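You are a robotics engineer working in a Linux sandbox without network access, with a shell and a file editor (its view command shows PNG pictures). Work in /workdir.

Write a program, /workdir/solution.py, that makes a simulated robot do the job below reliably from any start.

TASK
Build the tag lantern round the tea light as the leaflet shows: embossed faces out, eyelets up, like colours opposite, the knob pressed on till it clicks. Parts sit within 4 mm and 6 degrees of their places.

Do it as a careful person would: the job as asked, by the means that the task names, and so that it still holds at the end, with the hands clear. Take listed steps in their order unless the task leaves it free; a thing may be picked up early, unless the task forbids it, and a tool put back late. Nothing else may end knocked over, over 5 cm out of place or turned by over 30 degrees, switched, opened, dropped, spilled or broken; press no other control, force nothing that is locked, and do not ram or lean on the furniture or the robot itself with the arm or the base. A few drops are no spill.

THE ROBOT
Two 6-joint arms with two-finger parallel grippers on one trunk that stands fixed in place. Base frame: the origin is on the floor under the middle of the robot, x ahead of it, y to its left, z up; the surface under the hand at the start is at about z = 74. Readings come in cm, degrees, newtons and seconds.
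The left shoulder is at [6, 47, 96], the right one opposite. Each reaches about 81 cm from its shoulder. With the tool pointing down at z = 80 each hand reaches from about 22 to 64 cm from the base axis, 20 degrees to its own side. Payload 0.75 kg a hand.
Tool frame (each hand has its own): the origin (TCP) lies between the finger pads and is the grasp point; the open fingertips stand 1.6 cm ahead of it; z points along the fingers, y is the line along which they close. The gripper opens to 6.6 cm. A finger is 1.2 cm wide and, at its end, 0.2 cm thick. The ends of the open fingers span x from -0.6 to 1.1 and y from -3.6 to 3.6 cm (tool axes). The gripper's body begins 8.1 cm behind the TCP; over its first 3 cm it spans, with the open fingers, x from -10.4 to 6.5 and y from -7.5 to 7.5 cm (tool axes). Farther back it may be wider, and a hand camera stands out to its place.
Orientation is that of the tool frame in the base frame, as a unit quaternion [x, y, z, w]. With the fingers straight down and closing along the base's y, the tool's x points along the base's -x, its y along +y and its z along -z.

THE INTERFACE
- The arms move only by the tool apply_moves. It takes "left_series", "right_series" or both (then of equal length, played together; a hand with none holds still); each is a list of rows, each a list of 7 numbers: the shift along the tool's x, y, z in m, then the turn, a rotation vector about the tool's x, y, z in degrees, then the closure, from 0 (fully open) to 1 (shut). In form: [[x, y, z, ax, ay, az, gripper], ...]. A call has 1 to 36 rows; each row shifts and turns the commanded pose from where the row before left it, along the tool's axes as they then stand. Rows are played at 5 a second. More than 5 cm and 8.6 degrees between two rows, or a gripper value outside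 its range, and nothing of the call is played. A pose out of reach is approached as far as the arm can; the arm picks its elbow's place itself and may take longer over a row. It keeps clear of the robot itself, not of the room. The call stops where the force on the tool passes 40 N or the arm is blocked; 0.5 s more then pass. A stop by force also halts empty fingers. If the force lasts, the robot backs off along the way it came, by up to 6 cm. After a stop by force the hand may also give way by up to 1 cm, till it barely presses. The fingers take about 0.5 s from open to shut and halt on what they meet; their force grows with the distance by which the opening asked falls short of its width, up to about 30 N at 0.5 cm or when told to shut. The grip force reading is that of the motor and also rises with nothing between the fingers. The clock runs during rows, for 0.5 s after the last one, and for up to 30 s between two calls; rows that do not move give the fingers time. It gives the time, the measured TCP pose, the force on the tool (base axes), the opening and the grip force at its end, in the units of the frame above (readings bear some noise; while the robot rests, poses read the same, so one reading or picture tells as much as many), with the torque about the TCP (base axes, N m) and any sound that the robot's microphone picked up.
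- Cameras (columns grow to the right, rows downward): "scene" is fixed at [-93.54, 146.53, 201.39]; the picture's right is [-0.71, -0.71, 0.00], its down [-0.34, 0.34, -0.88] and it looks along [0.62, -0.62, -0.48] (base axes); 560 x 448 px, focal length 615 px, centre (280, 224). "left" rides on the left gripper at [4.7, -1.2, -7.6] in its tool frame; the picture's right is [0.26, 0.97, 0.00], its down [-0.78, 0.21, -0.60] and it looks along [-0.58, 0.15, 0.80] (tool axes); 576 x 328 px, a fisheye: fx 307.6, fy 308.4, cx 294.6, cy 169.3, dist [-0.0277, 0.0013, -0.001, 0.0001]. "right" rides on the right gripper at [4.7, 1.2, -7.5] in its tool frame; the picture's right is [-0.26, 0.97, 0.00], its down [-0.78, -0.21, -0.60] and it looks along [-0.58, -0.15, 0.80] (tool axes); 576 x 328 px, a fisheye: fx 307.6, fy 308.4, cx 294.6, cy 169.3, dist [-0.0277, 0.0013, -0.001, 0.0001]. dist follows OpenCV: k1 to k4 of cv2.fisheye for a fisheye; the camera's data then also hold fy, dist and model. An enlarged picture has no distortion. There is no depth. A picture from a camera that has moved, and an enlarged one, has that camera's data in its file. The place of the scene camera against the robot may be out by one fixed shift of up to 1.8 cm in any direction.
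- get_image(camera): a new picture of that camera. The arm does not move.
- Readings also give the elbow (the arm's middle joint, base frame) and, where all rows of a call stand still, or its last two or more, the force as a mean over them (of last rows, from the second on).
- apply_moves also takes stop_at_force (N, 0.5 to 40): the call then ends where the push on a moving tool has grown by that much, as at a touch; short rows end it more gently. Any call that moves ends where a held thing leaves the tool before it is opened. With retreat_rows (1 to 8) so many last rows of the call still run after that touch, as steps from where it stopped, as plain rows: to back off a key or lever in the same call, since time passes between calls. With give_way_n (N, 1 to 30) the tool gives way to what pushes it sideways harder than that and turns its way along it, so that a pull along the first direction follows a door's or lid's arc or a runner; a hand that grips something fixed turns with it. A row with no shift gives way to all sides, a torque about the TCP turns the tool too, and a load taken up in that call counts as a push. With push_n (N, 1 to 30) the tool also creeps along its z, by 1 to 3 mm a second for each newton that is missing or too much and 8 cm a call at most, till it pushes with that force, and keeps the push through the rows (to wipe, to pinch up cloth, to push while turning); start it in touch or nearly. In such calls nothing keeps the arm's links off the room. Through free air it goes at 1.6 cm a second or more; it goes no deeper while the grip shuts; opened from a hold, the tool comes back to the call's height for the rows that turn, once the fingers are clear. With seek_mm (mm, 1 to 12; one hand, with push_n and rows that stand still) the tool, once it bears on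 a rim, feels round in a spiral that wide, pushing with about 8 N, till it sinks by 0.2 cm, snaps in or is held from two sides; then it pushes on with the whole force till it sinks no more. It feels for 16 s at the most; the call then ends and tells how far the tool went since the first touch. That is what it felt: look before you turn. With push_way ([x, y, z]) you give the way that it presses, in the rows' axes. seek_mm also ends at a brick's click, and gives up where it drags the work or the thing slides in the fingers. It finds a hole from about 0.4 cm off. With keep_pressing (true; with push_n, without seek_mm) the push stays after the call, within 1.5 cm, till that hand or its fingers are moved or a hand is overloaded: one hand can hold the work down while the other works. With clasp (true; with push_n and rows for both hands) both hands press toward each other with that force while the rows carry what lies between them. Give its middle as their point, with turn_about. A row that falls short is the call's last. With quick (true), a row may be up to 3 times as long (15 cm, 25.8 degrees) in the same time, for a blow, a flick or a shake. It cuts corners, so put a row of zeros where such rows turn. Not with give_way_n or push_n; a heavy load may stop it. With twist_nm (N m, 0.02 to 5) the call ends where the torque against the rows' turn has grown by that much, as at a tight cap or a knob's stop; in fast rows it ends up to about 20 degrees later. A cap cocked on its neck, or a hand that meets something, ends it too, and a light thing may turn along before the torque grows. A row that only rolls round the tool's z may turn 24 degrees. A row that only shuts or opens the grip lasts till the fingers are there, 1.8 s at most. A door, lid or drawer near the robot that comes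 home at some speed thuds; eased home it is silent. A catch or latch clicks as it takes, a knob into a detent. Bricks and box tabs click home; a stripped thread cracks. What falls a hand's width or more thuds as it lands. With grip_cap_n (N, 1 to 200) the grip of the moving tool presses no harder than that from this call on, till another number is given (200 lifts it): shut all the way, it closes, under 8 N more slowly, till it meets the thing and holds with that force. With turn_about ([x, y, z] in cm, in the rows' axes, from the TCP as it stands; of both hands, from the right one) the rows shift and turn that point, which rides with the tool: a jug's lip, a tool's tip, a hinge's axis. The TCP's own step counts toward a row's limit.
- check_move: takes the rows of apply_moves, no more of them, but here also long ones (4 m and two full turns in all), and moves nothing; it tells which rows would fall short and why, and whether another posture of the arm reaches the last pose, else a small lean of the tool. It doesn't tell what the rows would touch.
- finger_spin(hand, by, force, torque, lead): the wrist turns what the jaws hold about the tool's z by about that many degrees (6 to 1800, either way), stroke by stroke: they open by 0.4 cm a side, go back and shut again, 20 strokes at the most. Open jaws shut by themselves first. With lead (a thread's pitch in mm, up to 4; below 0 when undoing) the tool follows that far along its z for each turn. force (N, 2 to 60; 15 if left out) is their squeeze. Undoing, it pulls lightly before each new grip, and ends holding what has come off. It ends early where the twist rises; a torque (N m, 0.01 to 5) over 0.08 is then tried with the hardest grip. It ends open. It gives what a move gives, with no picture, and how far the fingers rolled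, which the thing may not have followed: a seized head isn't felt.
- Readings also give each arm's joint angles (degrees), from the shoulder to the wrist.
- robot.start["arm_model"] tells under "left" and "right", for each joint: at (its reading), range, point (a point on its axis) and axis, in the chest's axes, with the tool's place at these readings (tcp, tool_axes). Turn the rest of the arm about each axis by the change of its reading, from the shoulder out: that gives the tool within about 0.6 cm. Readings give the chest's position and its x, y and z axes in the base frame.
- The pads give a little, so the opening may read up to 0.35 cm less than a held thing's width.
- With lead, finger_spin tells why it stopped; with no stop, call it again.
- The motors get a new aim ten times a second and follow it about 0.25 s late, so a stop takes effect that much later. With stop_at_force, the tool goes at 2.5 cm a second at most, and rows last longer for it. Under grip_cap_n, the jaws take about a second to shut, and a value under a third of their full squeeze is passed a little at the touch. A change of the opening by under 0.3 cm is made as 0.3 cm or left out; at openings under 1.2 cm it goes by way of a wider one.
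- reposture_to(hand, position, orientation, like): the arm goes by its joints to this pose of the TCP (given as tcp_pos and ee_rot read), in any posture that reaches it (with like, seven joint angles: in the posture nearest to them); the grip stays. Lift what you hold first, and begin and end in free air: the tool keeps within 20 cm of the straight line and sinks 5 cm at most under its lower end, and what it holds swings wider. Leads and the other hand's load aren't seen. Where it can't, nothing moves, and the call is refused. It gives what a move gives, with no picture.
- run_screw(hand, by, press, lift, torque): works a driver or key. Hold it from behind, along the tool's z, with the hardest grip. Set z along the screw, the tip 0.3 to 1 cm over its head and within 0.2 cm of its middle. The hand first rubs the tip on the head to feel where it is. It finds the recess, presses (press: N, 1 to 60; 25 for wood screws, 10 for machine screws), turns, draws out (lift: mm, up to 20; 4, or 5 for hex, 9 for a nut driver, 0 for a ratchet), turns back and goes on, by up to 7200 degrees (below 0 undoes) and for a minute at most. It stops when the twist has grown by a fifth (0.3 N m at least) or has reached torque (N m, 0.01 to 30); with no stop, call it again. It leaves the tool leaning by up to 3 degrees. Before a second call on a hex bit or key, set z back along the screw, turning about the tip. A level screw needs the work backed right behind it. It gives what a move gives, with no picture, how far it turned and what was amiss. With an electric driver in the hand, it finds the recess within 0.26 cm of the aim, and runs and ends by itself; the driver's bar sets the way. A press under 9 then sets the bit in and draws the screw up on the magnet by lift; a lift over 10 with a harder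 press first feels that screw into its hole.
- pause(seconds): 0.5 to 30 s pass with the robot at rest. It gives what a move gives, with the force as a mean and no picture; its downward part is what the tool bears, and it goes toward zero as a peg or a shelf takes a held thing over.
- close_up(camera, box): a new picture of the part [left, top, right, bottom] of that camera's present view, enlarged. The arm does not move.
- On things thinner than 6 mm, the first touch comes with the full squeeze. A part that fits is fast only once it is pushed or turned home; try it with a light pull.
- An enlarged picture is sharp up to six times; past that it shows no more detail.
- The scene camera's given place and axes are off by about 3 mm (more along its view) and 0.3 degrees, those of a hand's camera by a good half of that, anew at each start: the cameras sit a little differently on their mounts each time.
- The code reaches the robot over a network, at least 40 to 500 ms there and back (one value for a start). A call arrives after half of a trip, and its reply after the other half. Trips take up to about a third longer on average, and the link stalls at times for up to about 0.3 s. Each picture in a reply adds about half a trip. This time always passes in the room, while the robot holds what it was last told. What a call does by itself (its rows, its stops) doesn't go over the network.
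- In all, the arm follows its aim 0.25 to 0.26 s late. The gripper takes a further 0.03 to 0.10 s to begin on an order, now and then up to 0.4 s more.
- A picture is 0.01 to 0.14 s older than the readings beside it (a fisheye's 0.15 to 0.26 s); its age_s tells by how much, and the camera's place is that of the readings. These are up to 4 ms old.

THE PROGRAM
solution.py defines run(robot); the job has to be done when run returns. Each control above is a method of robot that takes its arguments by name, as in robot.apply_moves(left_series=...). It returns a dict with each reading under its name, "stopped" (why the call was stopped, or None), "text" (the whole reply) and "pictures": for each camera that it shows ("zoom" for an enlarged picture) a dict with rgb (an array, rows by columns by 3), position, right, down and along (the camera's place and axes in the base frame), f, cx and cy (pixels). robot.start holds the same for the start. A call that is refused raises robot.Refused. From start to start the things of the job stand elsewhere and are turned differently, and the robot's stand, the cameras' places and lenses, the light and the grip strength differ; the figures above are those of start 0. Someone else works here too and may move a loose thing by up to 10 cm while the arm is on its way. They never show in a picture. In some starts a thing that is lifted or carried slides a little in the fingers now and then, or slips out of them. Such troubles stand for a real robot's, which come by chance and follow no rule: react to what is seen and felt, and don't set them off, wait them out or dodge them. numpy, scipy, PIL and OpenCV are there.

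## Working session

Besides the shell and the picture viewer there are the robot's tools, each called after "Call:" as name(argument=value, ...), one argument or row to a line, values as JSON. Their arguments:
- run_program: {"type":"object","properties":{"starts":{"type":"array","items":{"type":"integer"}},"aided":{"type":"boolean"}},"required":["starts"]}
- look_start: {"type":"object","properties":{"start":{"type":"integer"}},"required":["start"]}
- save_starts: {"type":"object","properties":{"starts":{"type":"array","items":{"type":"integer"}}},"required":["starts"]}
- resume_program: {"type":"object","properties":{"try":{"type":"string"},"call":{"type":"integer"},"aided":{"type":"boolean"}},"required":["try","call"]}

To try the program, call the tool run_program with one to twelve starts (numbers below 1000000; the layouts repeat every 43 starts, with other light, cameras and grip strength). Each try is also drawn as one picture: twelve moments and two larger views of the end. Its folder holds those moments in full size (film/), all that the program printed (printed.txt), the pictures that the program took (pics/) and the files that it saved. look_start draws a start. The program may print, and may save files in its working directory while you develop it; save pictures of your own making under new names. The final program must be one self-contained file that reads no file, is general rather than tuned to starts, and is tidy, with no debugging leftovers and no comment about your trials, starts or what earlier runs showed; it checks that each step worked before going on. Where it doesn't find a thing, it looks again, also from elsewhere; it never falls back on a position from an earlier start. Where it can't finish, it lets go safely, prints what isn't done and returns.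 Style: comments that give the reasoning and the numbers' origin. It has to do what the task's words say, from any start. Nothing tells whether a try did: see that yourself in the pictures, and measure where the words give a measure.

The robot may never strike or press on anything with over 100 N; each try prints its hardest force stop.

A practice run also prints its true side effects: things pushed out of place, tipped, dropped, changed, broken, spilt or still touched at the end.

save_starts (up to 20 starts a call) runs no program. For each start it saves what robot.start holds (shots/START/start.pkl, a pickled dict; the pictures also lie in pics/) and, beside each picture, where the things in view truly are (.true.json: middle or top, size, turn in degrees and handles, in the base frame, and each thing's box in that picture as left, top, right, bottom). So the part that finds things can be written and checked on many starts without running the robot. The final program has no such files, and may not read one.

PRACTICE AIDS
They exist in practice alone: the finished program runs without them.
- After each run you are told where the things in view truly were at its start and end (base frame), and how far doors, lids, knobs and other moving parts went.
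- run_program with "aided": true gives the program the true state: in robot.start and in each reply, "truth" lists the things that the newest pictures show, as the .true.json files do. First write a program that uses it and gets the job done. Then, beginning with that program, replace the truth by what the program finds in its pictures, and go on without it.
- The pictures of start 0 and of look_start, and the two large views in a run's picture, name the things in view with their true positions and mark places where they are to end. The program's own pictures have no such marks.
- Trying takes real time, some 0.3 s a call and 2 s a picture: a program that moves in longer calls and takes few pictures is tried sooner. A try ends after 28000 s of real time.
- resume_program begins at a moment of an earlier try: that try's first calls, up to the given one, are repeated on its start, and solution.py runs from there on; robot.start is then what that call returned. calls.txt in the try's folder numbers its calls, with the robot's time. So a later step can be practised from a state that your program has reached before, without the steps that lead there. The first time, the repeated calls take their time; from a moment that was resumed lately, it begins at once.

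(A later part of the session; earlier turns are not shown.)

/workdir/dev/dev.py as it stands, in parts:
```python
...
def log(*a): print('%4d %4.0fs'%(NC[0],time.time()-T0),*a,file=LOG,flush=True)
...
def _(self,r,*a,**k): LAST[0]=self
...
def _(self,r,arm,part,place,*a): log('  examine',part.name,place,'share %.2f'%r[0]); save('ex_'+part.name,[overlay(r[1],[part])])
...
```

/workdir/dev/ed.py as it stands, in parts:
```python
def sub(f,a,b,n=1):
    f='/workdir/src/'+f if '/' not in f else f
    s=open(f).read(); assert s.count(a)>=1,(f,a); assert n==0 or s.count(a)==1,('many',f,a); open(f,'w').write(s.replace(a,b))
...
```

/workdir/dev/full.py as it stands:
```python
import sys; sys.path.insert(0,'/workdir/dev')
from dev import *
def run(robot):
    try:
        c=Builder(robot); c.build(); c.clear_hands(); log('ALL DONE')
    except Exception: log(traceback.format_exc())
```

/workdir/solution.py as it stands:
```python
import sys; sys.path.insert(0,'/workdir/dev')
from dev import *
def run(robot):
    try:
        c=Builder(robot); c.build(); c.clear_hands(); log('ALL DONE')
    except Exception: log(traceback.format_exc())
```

```bash
cd /workdir; cat src/p70_build.py src/p80_run.py
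```

```text
# ======================================================================================
# Building the lantern.
# ======================================================================================

# How a part goes in. `low` are its points that enter first and `depth` is how far they go below the
# rim; it counts as in once it is within `slack` of that. The other hand watches at `slant` from the
# vertical. Afterwards the part has `play` (cm and degrees, as a body's doubt) in its seat.
Joint = collections.namedtuple("Joint", "grips low depth slack slant play")
TAG_JOINT = Joint(tag_grips, box_corners((0,), (-2.7, 2.7), (0,)), POST_LENGTH - SOCKET_DEPTH, 0.45, 55,
                  (0.04, 0.06, 0.02, 0.4, 0.3, 0.5))
JOINTS = {
    TEA_LIGHT: Joint(tea_light_grips, circle(1.9, 0, sides=4), RECESS_DEPTH, 0.33, 60, (0.05, 0.05, 0.02, 0.3, 0.3, 0)),
    POST: Joint(post_grips, square(0.8, 0), SOCKET_DEPTH, 0.7, 58, (0.02, 0.02, 0.02, 0.5, 0.5, 0.7)),
    PINK_TAG: TAG_JOINT,
    TEAL_TAG: TAG_JOINT,
    FRAME: Joint(frame_grips, np.array(CORNERS), PIN_LENGTH, 0.35, 70, (0.15, 0.15, 0.03, 0.3, 0.3, 1.0)),
    ROOF: Joint(roof_grips, square(2.1, -SPIGOT_DEPTH), SPIGOT_DEPTH, 0.4, 70, (0.15, 0.15, 0.03, 0.3, 0.3, 1.5)),
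    KNOB: Joint(knob_grips, np.array([[0, 0, -1.1]]), PIN_LENGTH, 0.4, 75, (0.03, 0.03, 0.1, 0.5, 0.5, 0)),
}

# These go in by one corner: drawn in, it finds the hole even when 2 mm off, and pushed to the wall
# it guides the rest. Waypoints are (that corner's height over the rim, inset, tilt).
FUNNELS = {
    TEA_LIGHT: [(0.3, 0.15, 10), (-0.18, 0.15, 10), (-0.2, -0.1, 10), (-0.45, -0.1, 2), (-0.7, 0, 0)],
    POST: [(0.3, 0.25, 8), (-0.25, 0.25, 8), (-0.3, -0.1, 8), (-0.6, -0.12, 5), (-1.1, -0.12, 1), (-1.9, -0.1, 0)],
    ROOF: [(0.3, 0.25, 4), (-0.2, 0.25, 4), (-0.25, -0.1, 4), (-0.6, -0.1, 1), (-1.25, 0, 0)],
}


def clear_height(part):
    """How far over its seat a part is 1.1 cm clear of the rim, or for a tag, of the posts' pins."""
    return JOINTS[part.shape].depth + 1.1 + PIN_LENGTH * (part.name == "tag")


class Builder(Hands):
    def build(self):
        self.survey()
        self.bring_foot_near()
        self.set_tea_light()
        self.set_posts()
        self.set_tags()
        self.set_frame()
        self.set_roof()
        self.set_knob()

    def undone(self):
        needed = collections.Counter({"tea light": 1, "post": 4, "tag": 4, "frame": 1, "roof": 1, "knob": 1})
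        missing = needed - collections.Counter(part.name for part in self.built)
        return [f"{name} ({count} to go)" for name, count in missing.items()] + ["the knob's click"]

    def clear_hands(self):
        """Parks both hands; what one still holds is first laid down on a free spot."""
        for arm in sorted((self.right, self.left), key=lambda arm: arm.held is None):
            for step in (self.put_down, self.park):
                try:
                    step(arm)
                except Trouble as trouble:
                    print(f"Clearing the {arm.side} hand: {trouble}.")

    def building_place(self, without=()):
        """Where both arms reach every side of the lantern: near the table's front, a little to the
        right, since the right arm must stand upright over the tags. The way there must be free."""
        foot = self.foot
        others = [body for body in self.things if body not in (foot, *without)]
        front = max(35.0, self.table_front + 6)
        places = [foot.T] + [upright((front + dx, y, foot.at[2]), yaw_of(foot.T) + wrap(yaw - yaw_of(foot.T), 90))
                             for dx, y, yaw in itertools.product((0, 2, 4, 7, 10), range(-8, 5), (-5, 10, 25))]

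        def cost(T):
            x = max(T[0, 3], front)
            return (((x - front) / 2.5) ** 2 + ((T[1, 3] + 6 + 0.4 * (x - 35)) / 3) ** 2
                    + (wrap(yaw_of(T) - 10, 90) / 15) ** 2 - 0.7 * (T is foot.T))

        return next((T for T in sorted(places, key=cost) if self.foot_can_slide(T, others)), foot.T)

    def foot_can_slide(self, goal, others):
        """Whether the foot passes these things with 1 cm to spare, or as much as it has now."""
        others = [(body.shape, body.world) for body in others]
        need = min(1.0, self.room([(FOOT, self.foot.T)], others, -9) - 0.1)
        return all(self.room([(FOOT, between(self.foot.T, goal, part))], others, need) >= need for part in np.linspace(1, 0.1, 10))

    def clear_site(self):
        """Lays aside the loose parts that keep the foot more than 1.5 cm from its best place."""
        loose = {self.roof: self.right, self.tea_light: self.left, self.frame: self.left}
        best = self.building_place(loose)
        for part, arm in loose.items():
            if np.linalg.norm(difference(self.building_place(), best)[:2]) > 1.5:
                self.keep_trying(arm, part, lambda: self.foot_can_slide(best, [part]) or self.lay_anew(arm, part, [Body(best)]))

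    def bring_foot_near(self):
        foot = self.foot
        for _ in range(5):
            self.clear_site()
            goal = self.building_place()
            if goal is foot.T:
                return
            seats = [(4 * (1 - part), between(foot.T, goal, part)) for part in (1, 0.5)]
            for arm in (self.right, self.left):
                plan = self.plan(arm, foot, foot_grips(), lambda _: seats, 4)
                if plan:
                    break
            else:
                return
            grip, width, seat = plan
            self.park(self.other(arm))
            try:
                self.take(arm, foot, grip, width)
                arm.line(seat @ grip, step=1.0, free=False)
                self.let_go(arm)
            except Trouble as trouble:
                print(f"foot: {trouble}; looking again")
                arm.release()
                self.back_off(arm)
            self.find_lantern(arm)

    def find_lantern(self, arm):
        """Looks where the foot now stands, with all that is built on it; it always lies flat on the table."""
        foot, look = self.foot, LOOKS[FOOT]
        believed = foot.T = upright([*foot.at[:2], TABLE_Z + FOOT_HEIGHT], yaw_of(foot.T))
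        foot.doubt = np.array([1.0, 1.0, 0, 0, 0, 6])
        height = outline(*self.built)[:, 2].max() - foot.at[2]
        round_about = [(make_blocks(((-13, 13), (-13, 13), (-3, height))), believed)]
        for swing in (0, 30, -30):
            azimuth = bearing(foot.at - arm.shoulder) + swing
            self.travel(arm, self.viewpoint(arm, outline(foot), 27 + height / 2, 42, [azimuth], round_about, []))
            overview = self.overview(arm)
            score = patches([overview], look.test, look.width, [look.height])
            for place in [foot.at[:2]] + peaks(score * (np.linalg.norm(GRID - foot.at[:2], axis=-1) < 16), 2):
                view, tries = self.picture(arm, outline(*self.built) + [*(place - foot.at[:2]), 0], 3), []
                for yaw in (0, 15, -15, 30, -30, 45):
                    foot.T = upright([*place, believed[2, 3]], yaw_of(believed) + yaw)
                    tries.append((Fit([view], self.landmarks, [foot]).search(1.3).run().support()[0], foot.T))
                foot.T, hand = max(tries, key=lambda tried: tried[0])[1], arm.hand.T
                share, count = Fit([view], self.landmarks, [foot, arm.hand]).run().support()
                if share * ramp(count, 20, 60) > ENOUGH_SUPPORT:
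                    foot.T = foot.T @ upright((0, 0, 0), -90 * round(wrap(yaw_of(foot.T) - yaw_of(believed)) / 90))
                    return
                foot.T, arm.hand.T = believed, hand
        raise Lost(foot)

    def set_tea_light(self):
        self.fit(self.left, self.tea_light, self.foot, spun(pose(-RECESS_DEPTH * UP), 20), [self.foot])

    def set_posts(self):
        """The far sockets come first, so that no post stands in the hand's way."""
        shoulder = self.left.shoulder
        sockets = sorted(CORNERS, key=lambda corner: -np.linalg.norm(apply(self.foot.T, corner) - shoulder))
        for corner in sockets:
            seats = spun(pose(corner - SOCKET_DEPTH * UP), 90)
            # Posts that were stood aside go first. One that is far off may suit only a nearer socket.
            spare = sorted((post for post in self.posts if post not in self.built),
                           key=lambda post: (post.parent is not None, post.at[1]))
            post = next((post for post in spare if self.plan_fitting(self.left, post, self.foot, seats)), spare[0])
            self.fit(self.left, post, self.foot, seats, [self.foot])

    def set_tags(self):
        """Pink first, as in the leaflet. The second of a colour goes opposite the first."""
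        sides = [0, 90, 180, 270]
        for kind in (PINK_TAG, TEAL_TAG):
            allowed = sides
            pair = [tag for tag in self.tags if tag.shape is kind]
            for tag in sorted(pair, key=lambda tag: -np.linalg.norm(tag.at - self.right.shoulder)):
                if tag not in self.built:
                    self.fit(self.right, tag, self.foot, [upright(PITCH * heading(side), side) for side in allowed], self.posts)
                side = round(yaw_of(tag.T) / 90) % 4 * 90
                sides, allowed = [other for other in sides if other != side], [(side + 180) % 360]

    def set_frame(self):
        self.fit(self.left, self.frame, self.foot, spun(pose((POST_LENGTH - SOCKET_DEPTH) * UP), 90), self.posts)

    def set_roof(self):
        self.fit(self.right, self.roof, self.frame, spun(pose(FRAME_HEIGHT * UP), 90), [self.frame])

    def set_knob(self):
        self.fit(self.right, self.knob, self.roof, spun(pose((CUPOLA_TOP + 1.1) * UP), 30), [self.roof])
        for _ in range(5):
            if self.link.clicked:
                return
            try:
                self.press_knob(self.right)
            except Trouble as trouble:
                print(f"knob: {trouble}; trying again")
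                self.back_off(self.right)
        if not self.link.clicked:
            raise Trouble("the knob is on its pin but has not clicked")

    def press_knob(self, arm):
        """With the shut fingertips, since between them it would slide at about the 15 N that it needs.
        The push grows by some 1.5 N a step, until the click or well short of the robot's 40 N limit."""
        knob, top = self.knob, apply(self.knob.world, 1.1 * UP)
        toward = min(range(-180, 180, 30), key=lambda way: abs(wrap(way - bearing(top - arm.shoulder))))
        self.park(self.other(arm))
        self.travel(arm, tips(top + 3.5 * UP, toward, 0))
        arm.grip(0)
        for height in (1.0, 0.4):
            fit = Fit(self.pictures(arm, outline(knob)), self.landmarks + [knob], [arm.hand]).search(2).run()
            if fit.support(self.roof)[0] < 0.4:
                raise Lost(self.roof)
            arm.correct(arm.hand.T)
            arm.line(tips(top + height * UP, toward, 0))
        arm.settle(tips(top + 0.4 * UP, toward, 0), 0.12)
        arm.line(tips(top - 0.2 * UP, toward, 0), step=0.3, free=False)
        joints = arm.joints()
        for depth in np.arange(0.8, 6.5, 0.3):
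            stopped = arm.bear_down(joints, depth)["stopped"]
            slid = np.linalg.norm(difference(arm.pose(), arm.pose(joints))[:2]) > 0.5
            if self.link.clicked or stopped or slid or arm.reading("contact_force")[2] > 33:
                break
        arm.bear_down(arm.joints(), 0)
        arm.line(shifted(arm.pose(), 4 * UP), step=0.8, free=False)

    def fit(self, arm, part, parent, seats, base):
        """Brings a part to one of its `seats`, which are given in the frame of the `parent`."""
        self.keep_trying(arm, part, lambda: self.place(arm, part, parent, seats, base))

    def keep_trying(self, arm, part, step):
        """Repeats a step with a part until it tells that it has worked."""
        trouble = None
        for _ in range(12):
            try:
                if trouble:
                    self.recover(arm, part, trouble)
                trouble = None
                if part not in self.things:
                    self.find(arm, part)
                if step():
                    return
            except Trouble as new:
                print(f"{part.name}: {new}; trying again")
                trouble = new
        raise Trouble(f"the {part.name} could not be put in its place")

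    def place(self, arm, part, parent, seats, base):
        """One go at it, from wherever the part is; tells whether it then sits in its seat."""
        joint, self.link.clicked = JOINTS[part.shape], False
        self.park(self.other(arm))
        plan = self.plan_fitting(arm, part, parent, seats)
        if plan is None:
            self.make_way(arm, part, parent, seats)
            return False
        grip, width, chosen = plan
        seat = Body(inverse(parent.world) @ chosen, parent=parent)
        if not arm.held:
            self.take(arm, part, grip, width)
            self.lift(arm)
        self.insert(arm, joint, seat, [body for body in base if np.linalg.norm((body.at - seat.at)[:2]) < 5])
        self.let_go(arm)
        part.attach(parent)
        if not (self.link.clicked or self.confirm(arm, part, seat)):
            return False
        part.T, part.doubt, self.seats[part] = seat.T, np.array(joint.play, float), seat.T
        self.built.append(part)
        return True

    def plan_fitting(self, arm, part, parent, seats, without=()):
        offers = [(0, parent.world @ seat) for seat in seats]
        return self.plan(arm, part, JOINTS[part.shape].grips(), lambda _: offers, clear_height(part) + 1.6, without)

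    def make_way(self, arm, part, parent, seats):
        """No grip suits both ends of the way. If spare posts are in the hand's way they are stood
        aside, so that the leaflet's order is kept; else the part itself is laid anew."""
        spare = [post for post in self.posts if post in self.things and post not in self.built + [part]]
        for count in range(1, 0 if arm.held else 4):
            for posts in itertools.combinations(spare, count):
                if self.plan_fitting(arm, part, parent, seats, posts):
                    return self.lay_anew(self.left, posts[0], [part] + [post for post in spare if post is not posts[0]])
        self.lay_anew(arm, part)

    def recover(self, arm, part, trouble):
        """Backs off, lays down what is held in vain, and looks for whatever was lost."""
        lost, worker = trouble.part if isinstance(trouble, Lost) else None, self.worker
        if isinstance(trouble, Slipped):
            self.link.call("pause", seconds=3)  # it may still roll
        self.back_off(worker)
        if worker is not arm or worker.held is not part:
            self.put_down(worker)
        if lost is self.foot:
            self.park(worker)
            self.find_lantern(self.other(worker))
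        elif lost and lost is arm.held:
            self.find_in_hand(arm)
        elif lost in self.things:
            self.things.remove(lost)
            lost.attach(None)
            self.find(worker, lost)

    def aim(self, seat, base):
        """The seat's pose; posts lean a little in their sockets, and what goes on them must follow their tops."""
        posts = [post for post in base if post.shape is POST]
        if not posts:
            return seat.world
        tops = np.array([apply(post.T, POST_LENGTH * UP)[:2] for post in posts]) @ [1, 1j]
        sockets = np.array([PITCH * np.sign(post.T[:2, 3]) for post in posts]) @ [1, 1j]
        shift, yaw = tops.mean() - sockets.mean(), np.angle(np.vdot(sockets - sockets.mean(), tops - tops.mean()))
        return self.foot.world @ pose(seat.T[:3, 3] + [shift.real, shift.imag, 0], turn([0, 0, yaw / RAD]) @ seat.T[:3, :3])

    def insert(self, arm, joint, seat, base):
        """Measures the held part over its seat and puts it in; after a miss it lifts it and measures anew."""
        part = arm.held
        focus = self.focus(part, seat, joint)
        clear = clear_height(part)

        def station(height):
            return arm.carrying(self.aim(seat, base) @ pose(height * UP))

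        self.travel(arm, station(clear + 1.3))
        arm.line(station(clear))
        # The watching hand must see what the other can't: a tag's face and edge, and along the line that closes on the knob.
        azimuths = {"tag": yaw_of(seat.world) + np.array([45, 135, -45, -135]),
                    "knob": bearing(station(0)[:3, 1]) + np.array([0, 180])}.get(part.name)
        self.watch(arm, focus, joint.slant, azimuths, [station(h) for h in (0, joint.depth, clear + 3)], [self.foot])
        for misses in range(8):
            self.measure(arm, base, focus)
            try:
                if self.enter(arm, joint, seat, base, focus, misses):
                    return
            except Slipped:
                return  # it may have dropped right in; the pictures will tell
            arm.line(shifted(arm.pose(), (clear - 0.5 - self.height(part, seat)) * UP), step=0.4, free=False)
        raise Trouble(f"the {part.name} won't go in")

    def height(self, part, seat):
        return part.at[2] - seat.at[2]

    def enter(self, arm, joint, seat, base, focus, misses):
        """One try at the last centimetres; tells whether the part went down into its seat."""
        if arm.held.shape in FUNNELS:
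            return self.ease_in(arm, joint, seat, base, focus, misses)
        return (self.slide_in if arm.held.name == "tag" else self.lower_on)(arm, joint, seat, base, focus)

    def ease_in(self, arm, joint, seat, base, focus, misses):
        """The corner toward the shoulder goes in first: that tilt brings the wrist nearer. The joints'
        friction may swallow the push to the wall, so that grows by 0.7 mm with each miss."""
        part, more = arm.held, 0.07 * min(misses, 3)
        low = min(joint.low.round(6), key=lambda point: np.linalg.norm(apply(seat.world, point) - arm.shoulder))

        def stations():
            return [arm.carrying(entering(seat.world, low, joint.depth + over, inset - more * (inset < 0), tilt))
                    for over, inset, tilt in FUNNELS[part.shape]]

        arm.line(stations()[0])
        self.measure(arm, base, focus)
        arm.settle(stations()[0], 0.05, point=apply(arm.pads.T @ part.T, low))
        arm.line(*stations()[1:], step=0.25, free=False)
        return self.height(part, seat) < joint.slack

    def pass_rim(self, arm, joint, seat, base, focus, within, depth):
        """Lines the part up over the rim, measures it again from there, and dips it `depth` deep."""
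        def rim():
            return self.aim(seat, base) @ pose(joint.depth * UP)

        arm.line(arm.carrying(shifted(rim(), max(0.4, self.height(arm.held, seat) - joint.depth - 0.5) * UP)))
        arm.line(arm.carrying(shifted(rim(), 0.3 * UP)), free=False)
        self.measure(arm, base, focus)
        self.line_up(arm, rim(), joint.low, within)
        self.dip(arm, self.height(arm.held, seat) - joint.depth + depth)
        short = self.height(arm.held, seat) - joint.depth + depth
        if depth / 2 < short < depth - 0.15:
            self.dip(arm, short + 0.3)  # 3 mm more, or 2 N: it follows if only the shoulder's friction held it back
        return joint.depth - self.height(arm.held, seat) > depth / 2

    def slide_in(self, arm, joint, seat, base, focus):
        """A tag has 0.6 mm to spare across its grooves and 1 mm along, and is checked twice on its way.
        With a corner on a post it would swing in the fingers, which shows right after the dip. Beside a
        groove it can still go down by splaying the posts, and would wedge 1 cm over the foot; 7 cm in,
        such posts stand 5 mm too far apart at the top, and still have play in their sockets."""
        tag = arm.held

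        def runs_true():
            self.measure(arm, base, focus, pushed=True)
            tops = np.array([apply(inverse(tag.world) @ post.world, (POST_LENGTH - 1) * UP)[:2] for post in base])
            return tilt_of(tag.world) < 4 and np.abs(tops[:, 0]).max() < 0.22 and np.ptp(tops[:, 1]) < 2 * PITCH + 0.27

        if not (self.pass_rim(arm, joint, seat, base, focus, (0.035, 0.08), 0.8) and runs_true()):
            return False
        arm.line(arm.carrying(self.aim(seat, base) @ pose((joint.depth - 2.5) * UP)), step=0.3, free=False)
        arm.line(arm.carrying(seat.world @ pose((joint.depth - 7) * UP)), step=0.5, free=False)
        if not runs_true():
            return False
        arm.line(arm.carrying(seat.world @ pose(0.1 * UP)), step=0.4, free=False)
        return self.height(tag, seat) < joint.slack + 0.2

    def lower_on(self, arm, joint, seat, base, focus):
        """The pins' cones find the frame's holes from 2.5 mm off, the knob's from 1.3 mm. A part that
        comes to rest on a tip is nudged a few times, too lightly to shift the lantern."""
        part = arm.held
        self.pass_rim(arm, joint, seat, base, focus, (0.05, 0.05), 0.5)
        for _ in range(5):
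            if self.height(part, seat) < joint.depth - 0.25:
                arm.line(arm.carrying(self.aim(seat, base) @ pose(-0.15 * UP)), step=0.25, free=False)
                break
            arm.line(arm.carrying(self.aim(seat, base) @ pose((joint.depth - 0.4) * UP)), free=False)
        return self.height(part, seat) < joint.slack or self.link.clicked

    def focus(self, part, seat, joint):
        """Points round the rim that the part must pass."""
        rim = joint.low[0, 2] + joint.depth
        wide = {"tag": (0.8, 3.9), "frame": (3.9, 3.9), "roof": (4.0, 4.0), "tea light": (2.2, 2.2)}.get(part.name, (1.4, 1.4))
        return apply(seat.world, box_corners(*[np.linspace(-half, half, int(half) + 2) for half in wide], (rim + 0.05, rim + 2.2)))

    def confirm(self, arm, part, seat):
        """Whether the part, let go, sits in its seat: that explains the pictures as well as any pose
        near by, or else the best pose is within 3 mm and 4 degrees of it."""
        other, points, shares = self.other(arm), outline(part), []
        views = self.side_views(other, points) + self.pictures(arm, points)
        Fit(views, self.landmarks, [arm.hand]).run()
        for T, doubt in ((seat.T, JOINTS[part.shape].play), (part.T, (0.25, 0.25, 0.25, 2.5, 2.5, 2.5))):
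            part.T, part.doubt = T, np.array(doubt, float)
            Fit(views, [part], [part]).run()
            shares.append(Fit(views, self.landmarks + [part], [part, arm.hand, other.hand]).polish().support(part)[0])
        if max(shares) < 0.35:
            raise Lost(part)
        # Of a tag in its grooves only the top shows well, and that but to 6 mm. One that has
        # missed a groove is 9 mm aside (half a post and half a tag), or wedged 1 cm too high.
        is_tag = part.name == "tag"
        top = pose(TAG_HEIGHT * UP * is_tag)
        miss = inverse(seat.world @ top) @ part.world @ top
        miss[2, 3] = max(miss[2, 3], 0)  # it can't have sunk into its seat
        askew = max(tilt_of(miss) * (not is_tag), abs(yaw_of(miss)) * (part.shape not in (TEA_LIGHT, KNOB)))
        return shares[0] > max(0.6, 0.95 * shares[1]) or (np.linalg.norm(miss[:3, 3]) < 0.3 + 0.35 * is_tag and askew < 4)


def run(robot):
    builder = Builder(robot)
    try:
        builder.build()
        print("The lantern is built.")
    except Trouble as trouble:
        print(f"Stopped: {trouble}. Not done: {', '.join(builder.undone())}.")
    builder.clear_hands()
```

```bash
cd /workdir; cat dev/dev.py; cat dev/ed.py
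```

```text
"""instrumentation for the src program"""
from load import *
import load, io, traceback, os
LOG=open('log.txt','w'); CALLS=open('moves.txt','w'); NC=[0]; T0=time.time(); TRUTH={}; NSAVE=[0]; SAVE=[True]
def log(*a): print('%4d %4.0fs'%(NC[0],time.time()-T0),*a,file=LOG,flush=True)
def save(name,ims,cols=None,sc=1.):
    if not SAVE[0]: return
    NSAVE[0]+=1; sheet(ims,cols or min(len(ims),4),sc,out='v%04d_%03d_%s.jpg'%(NC[0],NSAVE[0],name.replace(' ','')))
_call=Link.call
def call(self,control,**kw):
    NC[0]+=1; r=_call(self,control,**kw)
    for t in r.get('truth') or []:
        L=TRUTH.setdefault(t['name'],[]); L[:]=[u for u in L if ('post' in t['name'] or 'tag' in t['name']) and 'board' not in t['name'] and np.linalg.norm(np.subtract(u['centre'],t['centre']))>2]+[t]
    if 'time_s' in r:
        side='left' if 'left_series' in kw else 'right'
        print(NC[0],control,side,len(kw.get(side+'_series',[])),{k:v for k,v in kw.items() if 'series' not in k},'t',r['time_s'],r[side+'_tcp_pos'],'q',r[side+'_joint angles'],'F',r[side+'_contact_force'],'op',r[side+'_opening'],'STOP '+str(r['stopped']) if r['stopped'] else '',[l for l in r['text'].split('\n') if not l.startswith(('time_s','left_','right_','chest','truth','left joints allow','right joints allow'))],file=CALLS,flush=True)
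    return r
Link.call=call
MID={'foot':-1.1,'tea light':1.8,'frame':.5,'roof':1.575,'knob':0,'post':6.7,'tag':5.4}
def err(part):
    key={'post':'grooved','tag':'pierced','roof':'copper'}.get(part.name,part.name); c=apply(part.world,[0,0,MID[part.name]])
    ts=[t for n,L in TRUTH.items() if key in n for t in L]
    s='%s at %s yaw %.0f tilt %.1f'%(part.name,c,yaw_of(part.world),tilt_of(part.world))
    if not ts: return s
    t=min(ts,key=lambda t:np.linalg.norm(c-t['centre']))
    return s+' | err %s yaw %.0f true tilt %s'%(c-t['centre'],wrap(yaw_of(part.world)-t['yaw'],90),t['tilt'])
def after(cls,name):
    def deco(g):
        f=getattr(cls,name)
        def w(self,*a,**k):
            r=f(self,*a,**k); g(self,r,*a,**k); return r
        setattr(cls,name,w)
    return deco
LAST=[None]
@after(Fit,'polish')
def _(self,r,*a,**k): LAST[0]=self
def show(name,F=None,sc=1.):
    F=F or LAST[0]; save(name,[overlay(v,F.targets) for v in F.views],sc=sc)
@after(Survey,'examine')
def _(self,r,arm,part,place,*a): log('  examine',part.name,place,'share %.2f'%r[0]); save('ex_'+part.name,[overlay(r[1],[part])])
@after(Survey,'solve_offsets')
def _(self,r,s):
    if len(s)==6: log('offsets',self.left.offsets,self.right.offsets,'misfit %.1f'%r,err(self.foot))
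@after(Survey,'inspect')
def _(self,r,arm,part,place): log('inspect',r,np.array(LAST[0].support()),err(part)); show('in_'+part.name)
@after(Survey,'find_board')
def _(self,r,*a): log('board',[round(LAST[0].support(p)[0],2) for p in r],err(r[0]),err(r[-1])); show('board')
@after(Survey,'overlook')
def _(self,r,*a): save('over',[v.rgb[::-1,::-1,::-1].clip(0,255).astype('u1') for v in r])
SEAT=[None]
def before(cls,name):
    def deco(g):
        f=getattr(cls,name)
        def w(self,*a,**k):
            g(self,*a,**k); return f(self,*a,**k)
        setattr(cls,name,w)
    return deco
def grip_text(G):
    z=G[:3,2]; return 'lean %.0f toward %.0f x %s'%(np.arccos(np.clip(-z[2],-1,1))/RAD,bearing(z),G[:3,0])
@after(Hands,'plan')
def _(self,r,arm,part,*a):
    if r is None: log('plan NONE',part.name); dump(f'fail_{NC[0]}_plan',self); return
    log('plan',arm.side,part.name,'pick',grip_text(part.world@r[0]),'seat',grip_text(r[2]@r[0]),r[2][:3,3],'tilt',round(tilt_of(r[2])),'q',*[q.round() for q in (arm.posture(part.world@r[0]),arm.posture(r[2]@r[0])) if q is not None])
@before(Builder,'recover')
def _(self,arm,part,trouble):
    log('!! RECOVER',part.name,repr(trouble),[f'{f.name}:{f.lineno}' for f in traceback.extract_tb(trouble.__traceback__) if f.name!='w'])
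    checkpoint(self,'rec%d'%NC[0])
    if isinstance(trouble,Lost): log('   support',np.array(LAST[0].support())); show('lost')
@after(Arm,'bear_down')
def _(self,r,j,d): log('  bear %.1f'%d,difference(self.pose(),self.pose(j)),'F',self.reading('contact_force'),self.reading('ft_torque'),r['stopped'] or '',[l for l in r['text'].split('\n') if 'heard' in l])
@after(Hands,'take')
def _(self,r,arm,part,*a): log('took',np.array(LAST[0].support()),'open',arm.reading('opening'),'F',arm.reading('contact_force'),err(part))
@before(Arm,'settle')
def _(self,T,within=0,*a,**k):
    if within==.1: show('take'); log('  at grip',np.array(LAST[0].support()),err(LAST[0].targets[0]))
@after(Arm,'settle')
def _(self,r,T,within=0,tries=0,point=(0,0,0)): log('  settled',(apply(self.pose(),point)-apply(T,point))*10,'mm')
@before(Builder,'insert')
def _(self,arm,joint,seat,base): SEAT[0]=(seat,base,joint,arm.held)
def rel(self):
    seat,base,joint,part=SEAT[0]; e=inverse(self.aim(seat,base))@part.world
    return 'rel %s %s'%(e[:3,3]-[0,0,joint.depth],turn_of(e).round(1))
@after(Hands,'measure')
def _(self,F,arm,base,*a,**k):
    log('  measure',rel(self),*(['grooves',np.array([apply(inverse(arm.held.world)@p.world,(POST_LENGTH-1)*UP)[:2] for p in base]).round(2).tolist()] if arm.held.name=='tag' else []),'own/side',*['%.2f/%d'%Fit(vs,[arm.held],[arm.pads]).support() for vs in ([v for v in F.views if v.camera is arm.camera],[v for v in F.views if v.camera is not arm.camera])],'sup',[round(F.support(b)[0],2) for b in F.targets],'pads',arm.pads.T[:3,3],turn_of(arm.pads.T).round(1),'tops',[(apply(b.T,POST_LENGTH*UP)[:2]-PITCH*np.sign(b.T[:2,3])).round(2).tolist() for b in base if b.shape is POST]); show('m_'+arm.held.name,F)
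@after(Arm,'line')
def _(self,r,*poses,**k):
    if k.get('free',True)==False: log('  touchy line miss',difference(self.pose(),poses[-1]),'F',self.reading('contact_force'),r['stopped'] or '')
@after(Builder,'confirm')
def _(self,r,arm,part,seat):
    e=inverse(seat.world)@part.world; log('confirm',r,e[:3,3],turn_of(e).round(1),np.array(LAST[0].support(part)),err(part)); show('c_'+part.name)
@after(Hands,'line_up')
def _(self,r,arm,goal,points,within):
    grip=arm.pads.T@arm.held.T; m=points.mean(0); z=apply(goal,m)[2]; pt=apply(grip,m)
    log('  lined up',((apply(inverse(goal)@arm.pose(arm.dipped(arm.joints(),pt,z))@grip,points)-points)[:,:2]*10).round(1).tolist(),rel(self))
@after(Hands,'dip')
def _(self,r,arm,d): log('  dipped',rel(self),'F',arm.reading('contact_force'))
@after(Hands,'side_views')
def _(self,r,*a): log('  side %.2f'%LAST[0].support()[0],err(self.foot))
KD=[]
@after(Arm,'play')
def _(self,r,*a,**k):
    q=self.joints(); c=self.kinematics.solve(self.command,q)
    if c is None or r['stopped']: return
    T,P,A=self.kinematics.chain(q); F=np.array(self.reading('contact_force')); M=np.array(self.reading('ft_torque'))
    KD.append(np.r_[self.side=='left',c-q,np.cross(A,(T[:3,3]-P)/100)@F+A@M])
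    if len(KD)%20==0: np.save('kd.npy',KD)
@after(Builder,'find_lantern')
def _(self,r,arm): log('foot',np.array(LAST[0].support()),err(self.foot))
@after(Builder,'building_place')
def _(self,r): log('place',r[:2,3],round(yaw_of(r)),r is self.foot.T)
@after(Builder,'fit')
def _(self,r,arm,part,*a): checkpoint(self,'%02d'%len(self.built))
SHAPES={k:v for k,v in vars(load).items() if isinstance(v,Shape)}
class P(pickle.Pickler):
    def persistent_id(self,o):
        if isinstance(o,Link): return 'link'
        if isinstance(o,Shape):
            for k,v in SHAPES.items():
                if v is o: return k
def checkpoint(cell,name):
    with open(f'cp_{name}.pkl','wb') as f: P(f).dump((NC[0],cell))
    log('== checkpoint',name)
def dump(name,cell,*extra):
    with open(f'{name}.pkl','wb') as f: P(f).dump(({k:v for k,v in cell.link.readings.items() if k not in('pictures','truth')},cell,extra))
def offline(path):
    class R: start={}
    link=Link(R)
    class U(pickle.Unpickler):
        def persistent_load(self,k): return link if k=='link' else SHAPES[k]
    link.readings,cell,extra=U(open(path,'rb')).load(); return cell,extra
def dump_on_trouble(cls,name):
    f=getattr(cls,name)
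    def w(self,*a,**k):
        try: return f(self,*a,**k)
        except Trouble as t:
            log('!!',name,t)
            try: dump(f'fail_{NC[0]}_{name}',self,[list(x) if hasattr(x,'__next__') else x for x in a],k)
            except Exception as e: log('no dump',e)
            raise
    setattr(cls,name,w)
for n in ('travel','viewpoint'): dump_on_trouble(Cell,n)
def restore(robot,path):
    link=Link(robot)
    class U(pickle.Unpickler):
        def persistent_load(self,k): return link if k=='link' else SHAPES[k]
    NC[0],cell=U(open(path,'rb')).load(); return cell

@after(Survey,'find_mount')
def _(self,r,arm): log('mount',arm.side,np.array(LAST[0].support()),(inverse(LAST[0].start[0])@arm.mount)[:3,3])
@after(Hands,'find_in_hand')
def _(self,r,arm):
    F=Fit(LAST[0].views,[arm.held],[arm.pads,self.other(arm).hand]); F.search(2).run(); log('in hand',np.array(F.support()),arm.pads.T[:3,3],turn_of(arm.pads.T).round(1),err(arm.held)); show('inhand',F)
@after(Survey,'look_again')
def _(self,r,arm,part): log('look again',r,np.array(LAST[0].support()),err(part)); show('again')
@after(Hands,'set_down')
def _(self,r,arm,seat): log('set down',err(arm.held),'F',arm.reading('contact_force'))
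def sub(f,a,b,n=1):
    f='/workdir/src/'+f if '/' not in f else f
    s=open(f).read(); assert s.count(a)>=1,(f,a); assert n==0 or s.count(a)==1,('many',f,a); open(f,'w').write(s.replace(a,b))
def cut(f,a,b,new):
    f='/workdir/src/'+f; s=open(f).read(); i=s.index(a); j=s.index(b,i) if b else len(s); open(f,'w').write(s[:i]+new+s[j:])
```

```bash
cd /workdir/dev; python - <<'E'
from ed import *
sub('/workdir/dev/dev.py',"def _(self,r): log('place',r[:2,3]","def _(self,r,*a): log('place',bool(a),r[:2,3]")
E
python -c "import dev" && rm -f log.txt moves.txt; cd ..; cp dev/full.py solution.py; cat dev/load.py; cp -r src src_035
```

```text
import glob,pickle,sys,time
for _f in sorted(glob.glob('/workdir/src/p*.py')): exec(compile(open(_f).read(),_f,'exec'))
np.set_printoptions(precision=2,suppress=True,linewidth=170)
def overlay(view,bodies,gamma=.7,hand=False):
    im=(np.clip(view.rgb[:,:,::-1]/255,0,1)**gamma*255).astype('u1').copy()
    for b in bodies:
        e=Edges(view,b,bodies,[],most=600)
        if not e.count: continue
        m,w=nearest_edge(e,3)
        for u,mm,ww in zip(e.pixels,m,w):
            col=(0,255,0) if abs(mm)<1.6 and ww>.25 else (0,0,255)
            cv2.circle(im,(int((u[0]-.5)*16),int((u[1]-.5)*16)),13,col,-1,cv2.LINE_AA,4)
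    if hand:
        for b in view.blockers:
            for c in (b.shape.corners[:32],b.shape.corners[32:64]) if len(b.shape.corners)>100 and b.name in('left','right') else ():
                P=apply(b.world,c); H=ConvexHull(c)
                S=np.vstack([P[s[i]]+np.linspace(0,1,30)[:,None]*(P[s[(i+1)%3]]-P[s[i]]) for s in H.simplices for i in range(3)])
                S=S[(S-view.camera.at)@view.camera.world[:3,2]>.3]
                for u in view.project(S):
                    if abs(u).max()<2000: cv2.circle(im,(int(u[0]),int(u[1])),1,(255,255,0),-1)
    return im
def sheet(ims,cols=3,sc=1.,out='/tmp/a.png',names=None):
    ims=[cv2.resize(i,None,fx=sc,fy=sc,interpolation=cv2.INTER_AREA if sc<1 else cv2.INTER_CUBIC) if sc!=1 else i for i in ims]
    h=max(i.shape[0] for i in ims); w=max(i.shape[1] for i in ims); rows=(len(ims)+cols-1)//cols
    M=np.zeros((rows*h,cols*w,3),np.uint8)
    for k,i in enumerate(ims):
        r,c=divmod(k,cols); M[r*h:r*h+i.shape[0],c*w:c*w+i.shape[1]]=i
        cv2.putText(M,str(names[k] if names else k),(c*w+3,r*h+13),0,0.45,(0,255,255),1)
    cv2.imwrite(out,M)
def campose(p): return pose(p['position'],np.array([p['right'],p['down'],p['along']]).T)
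```

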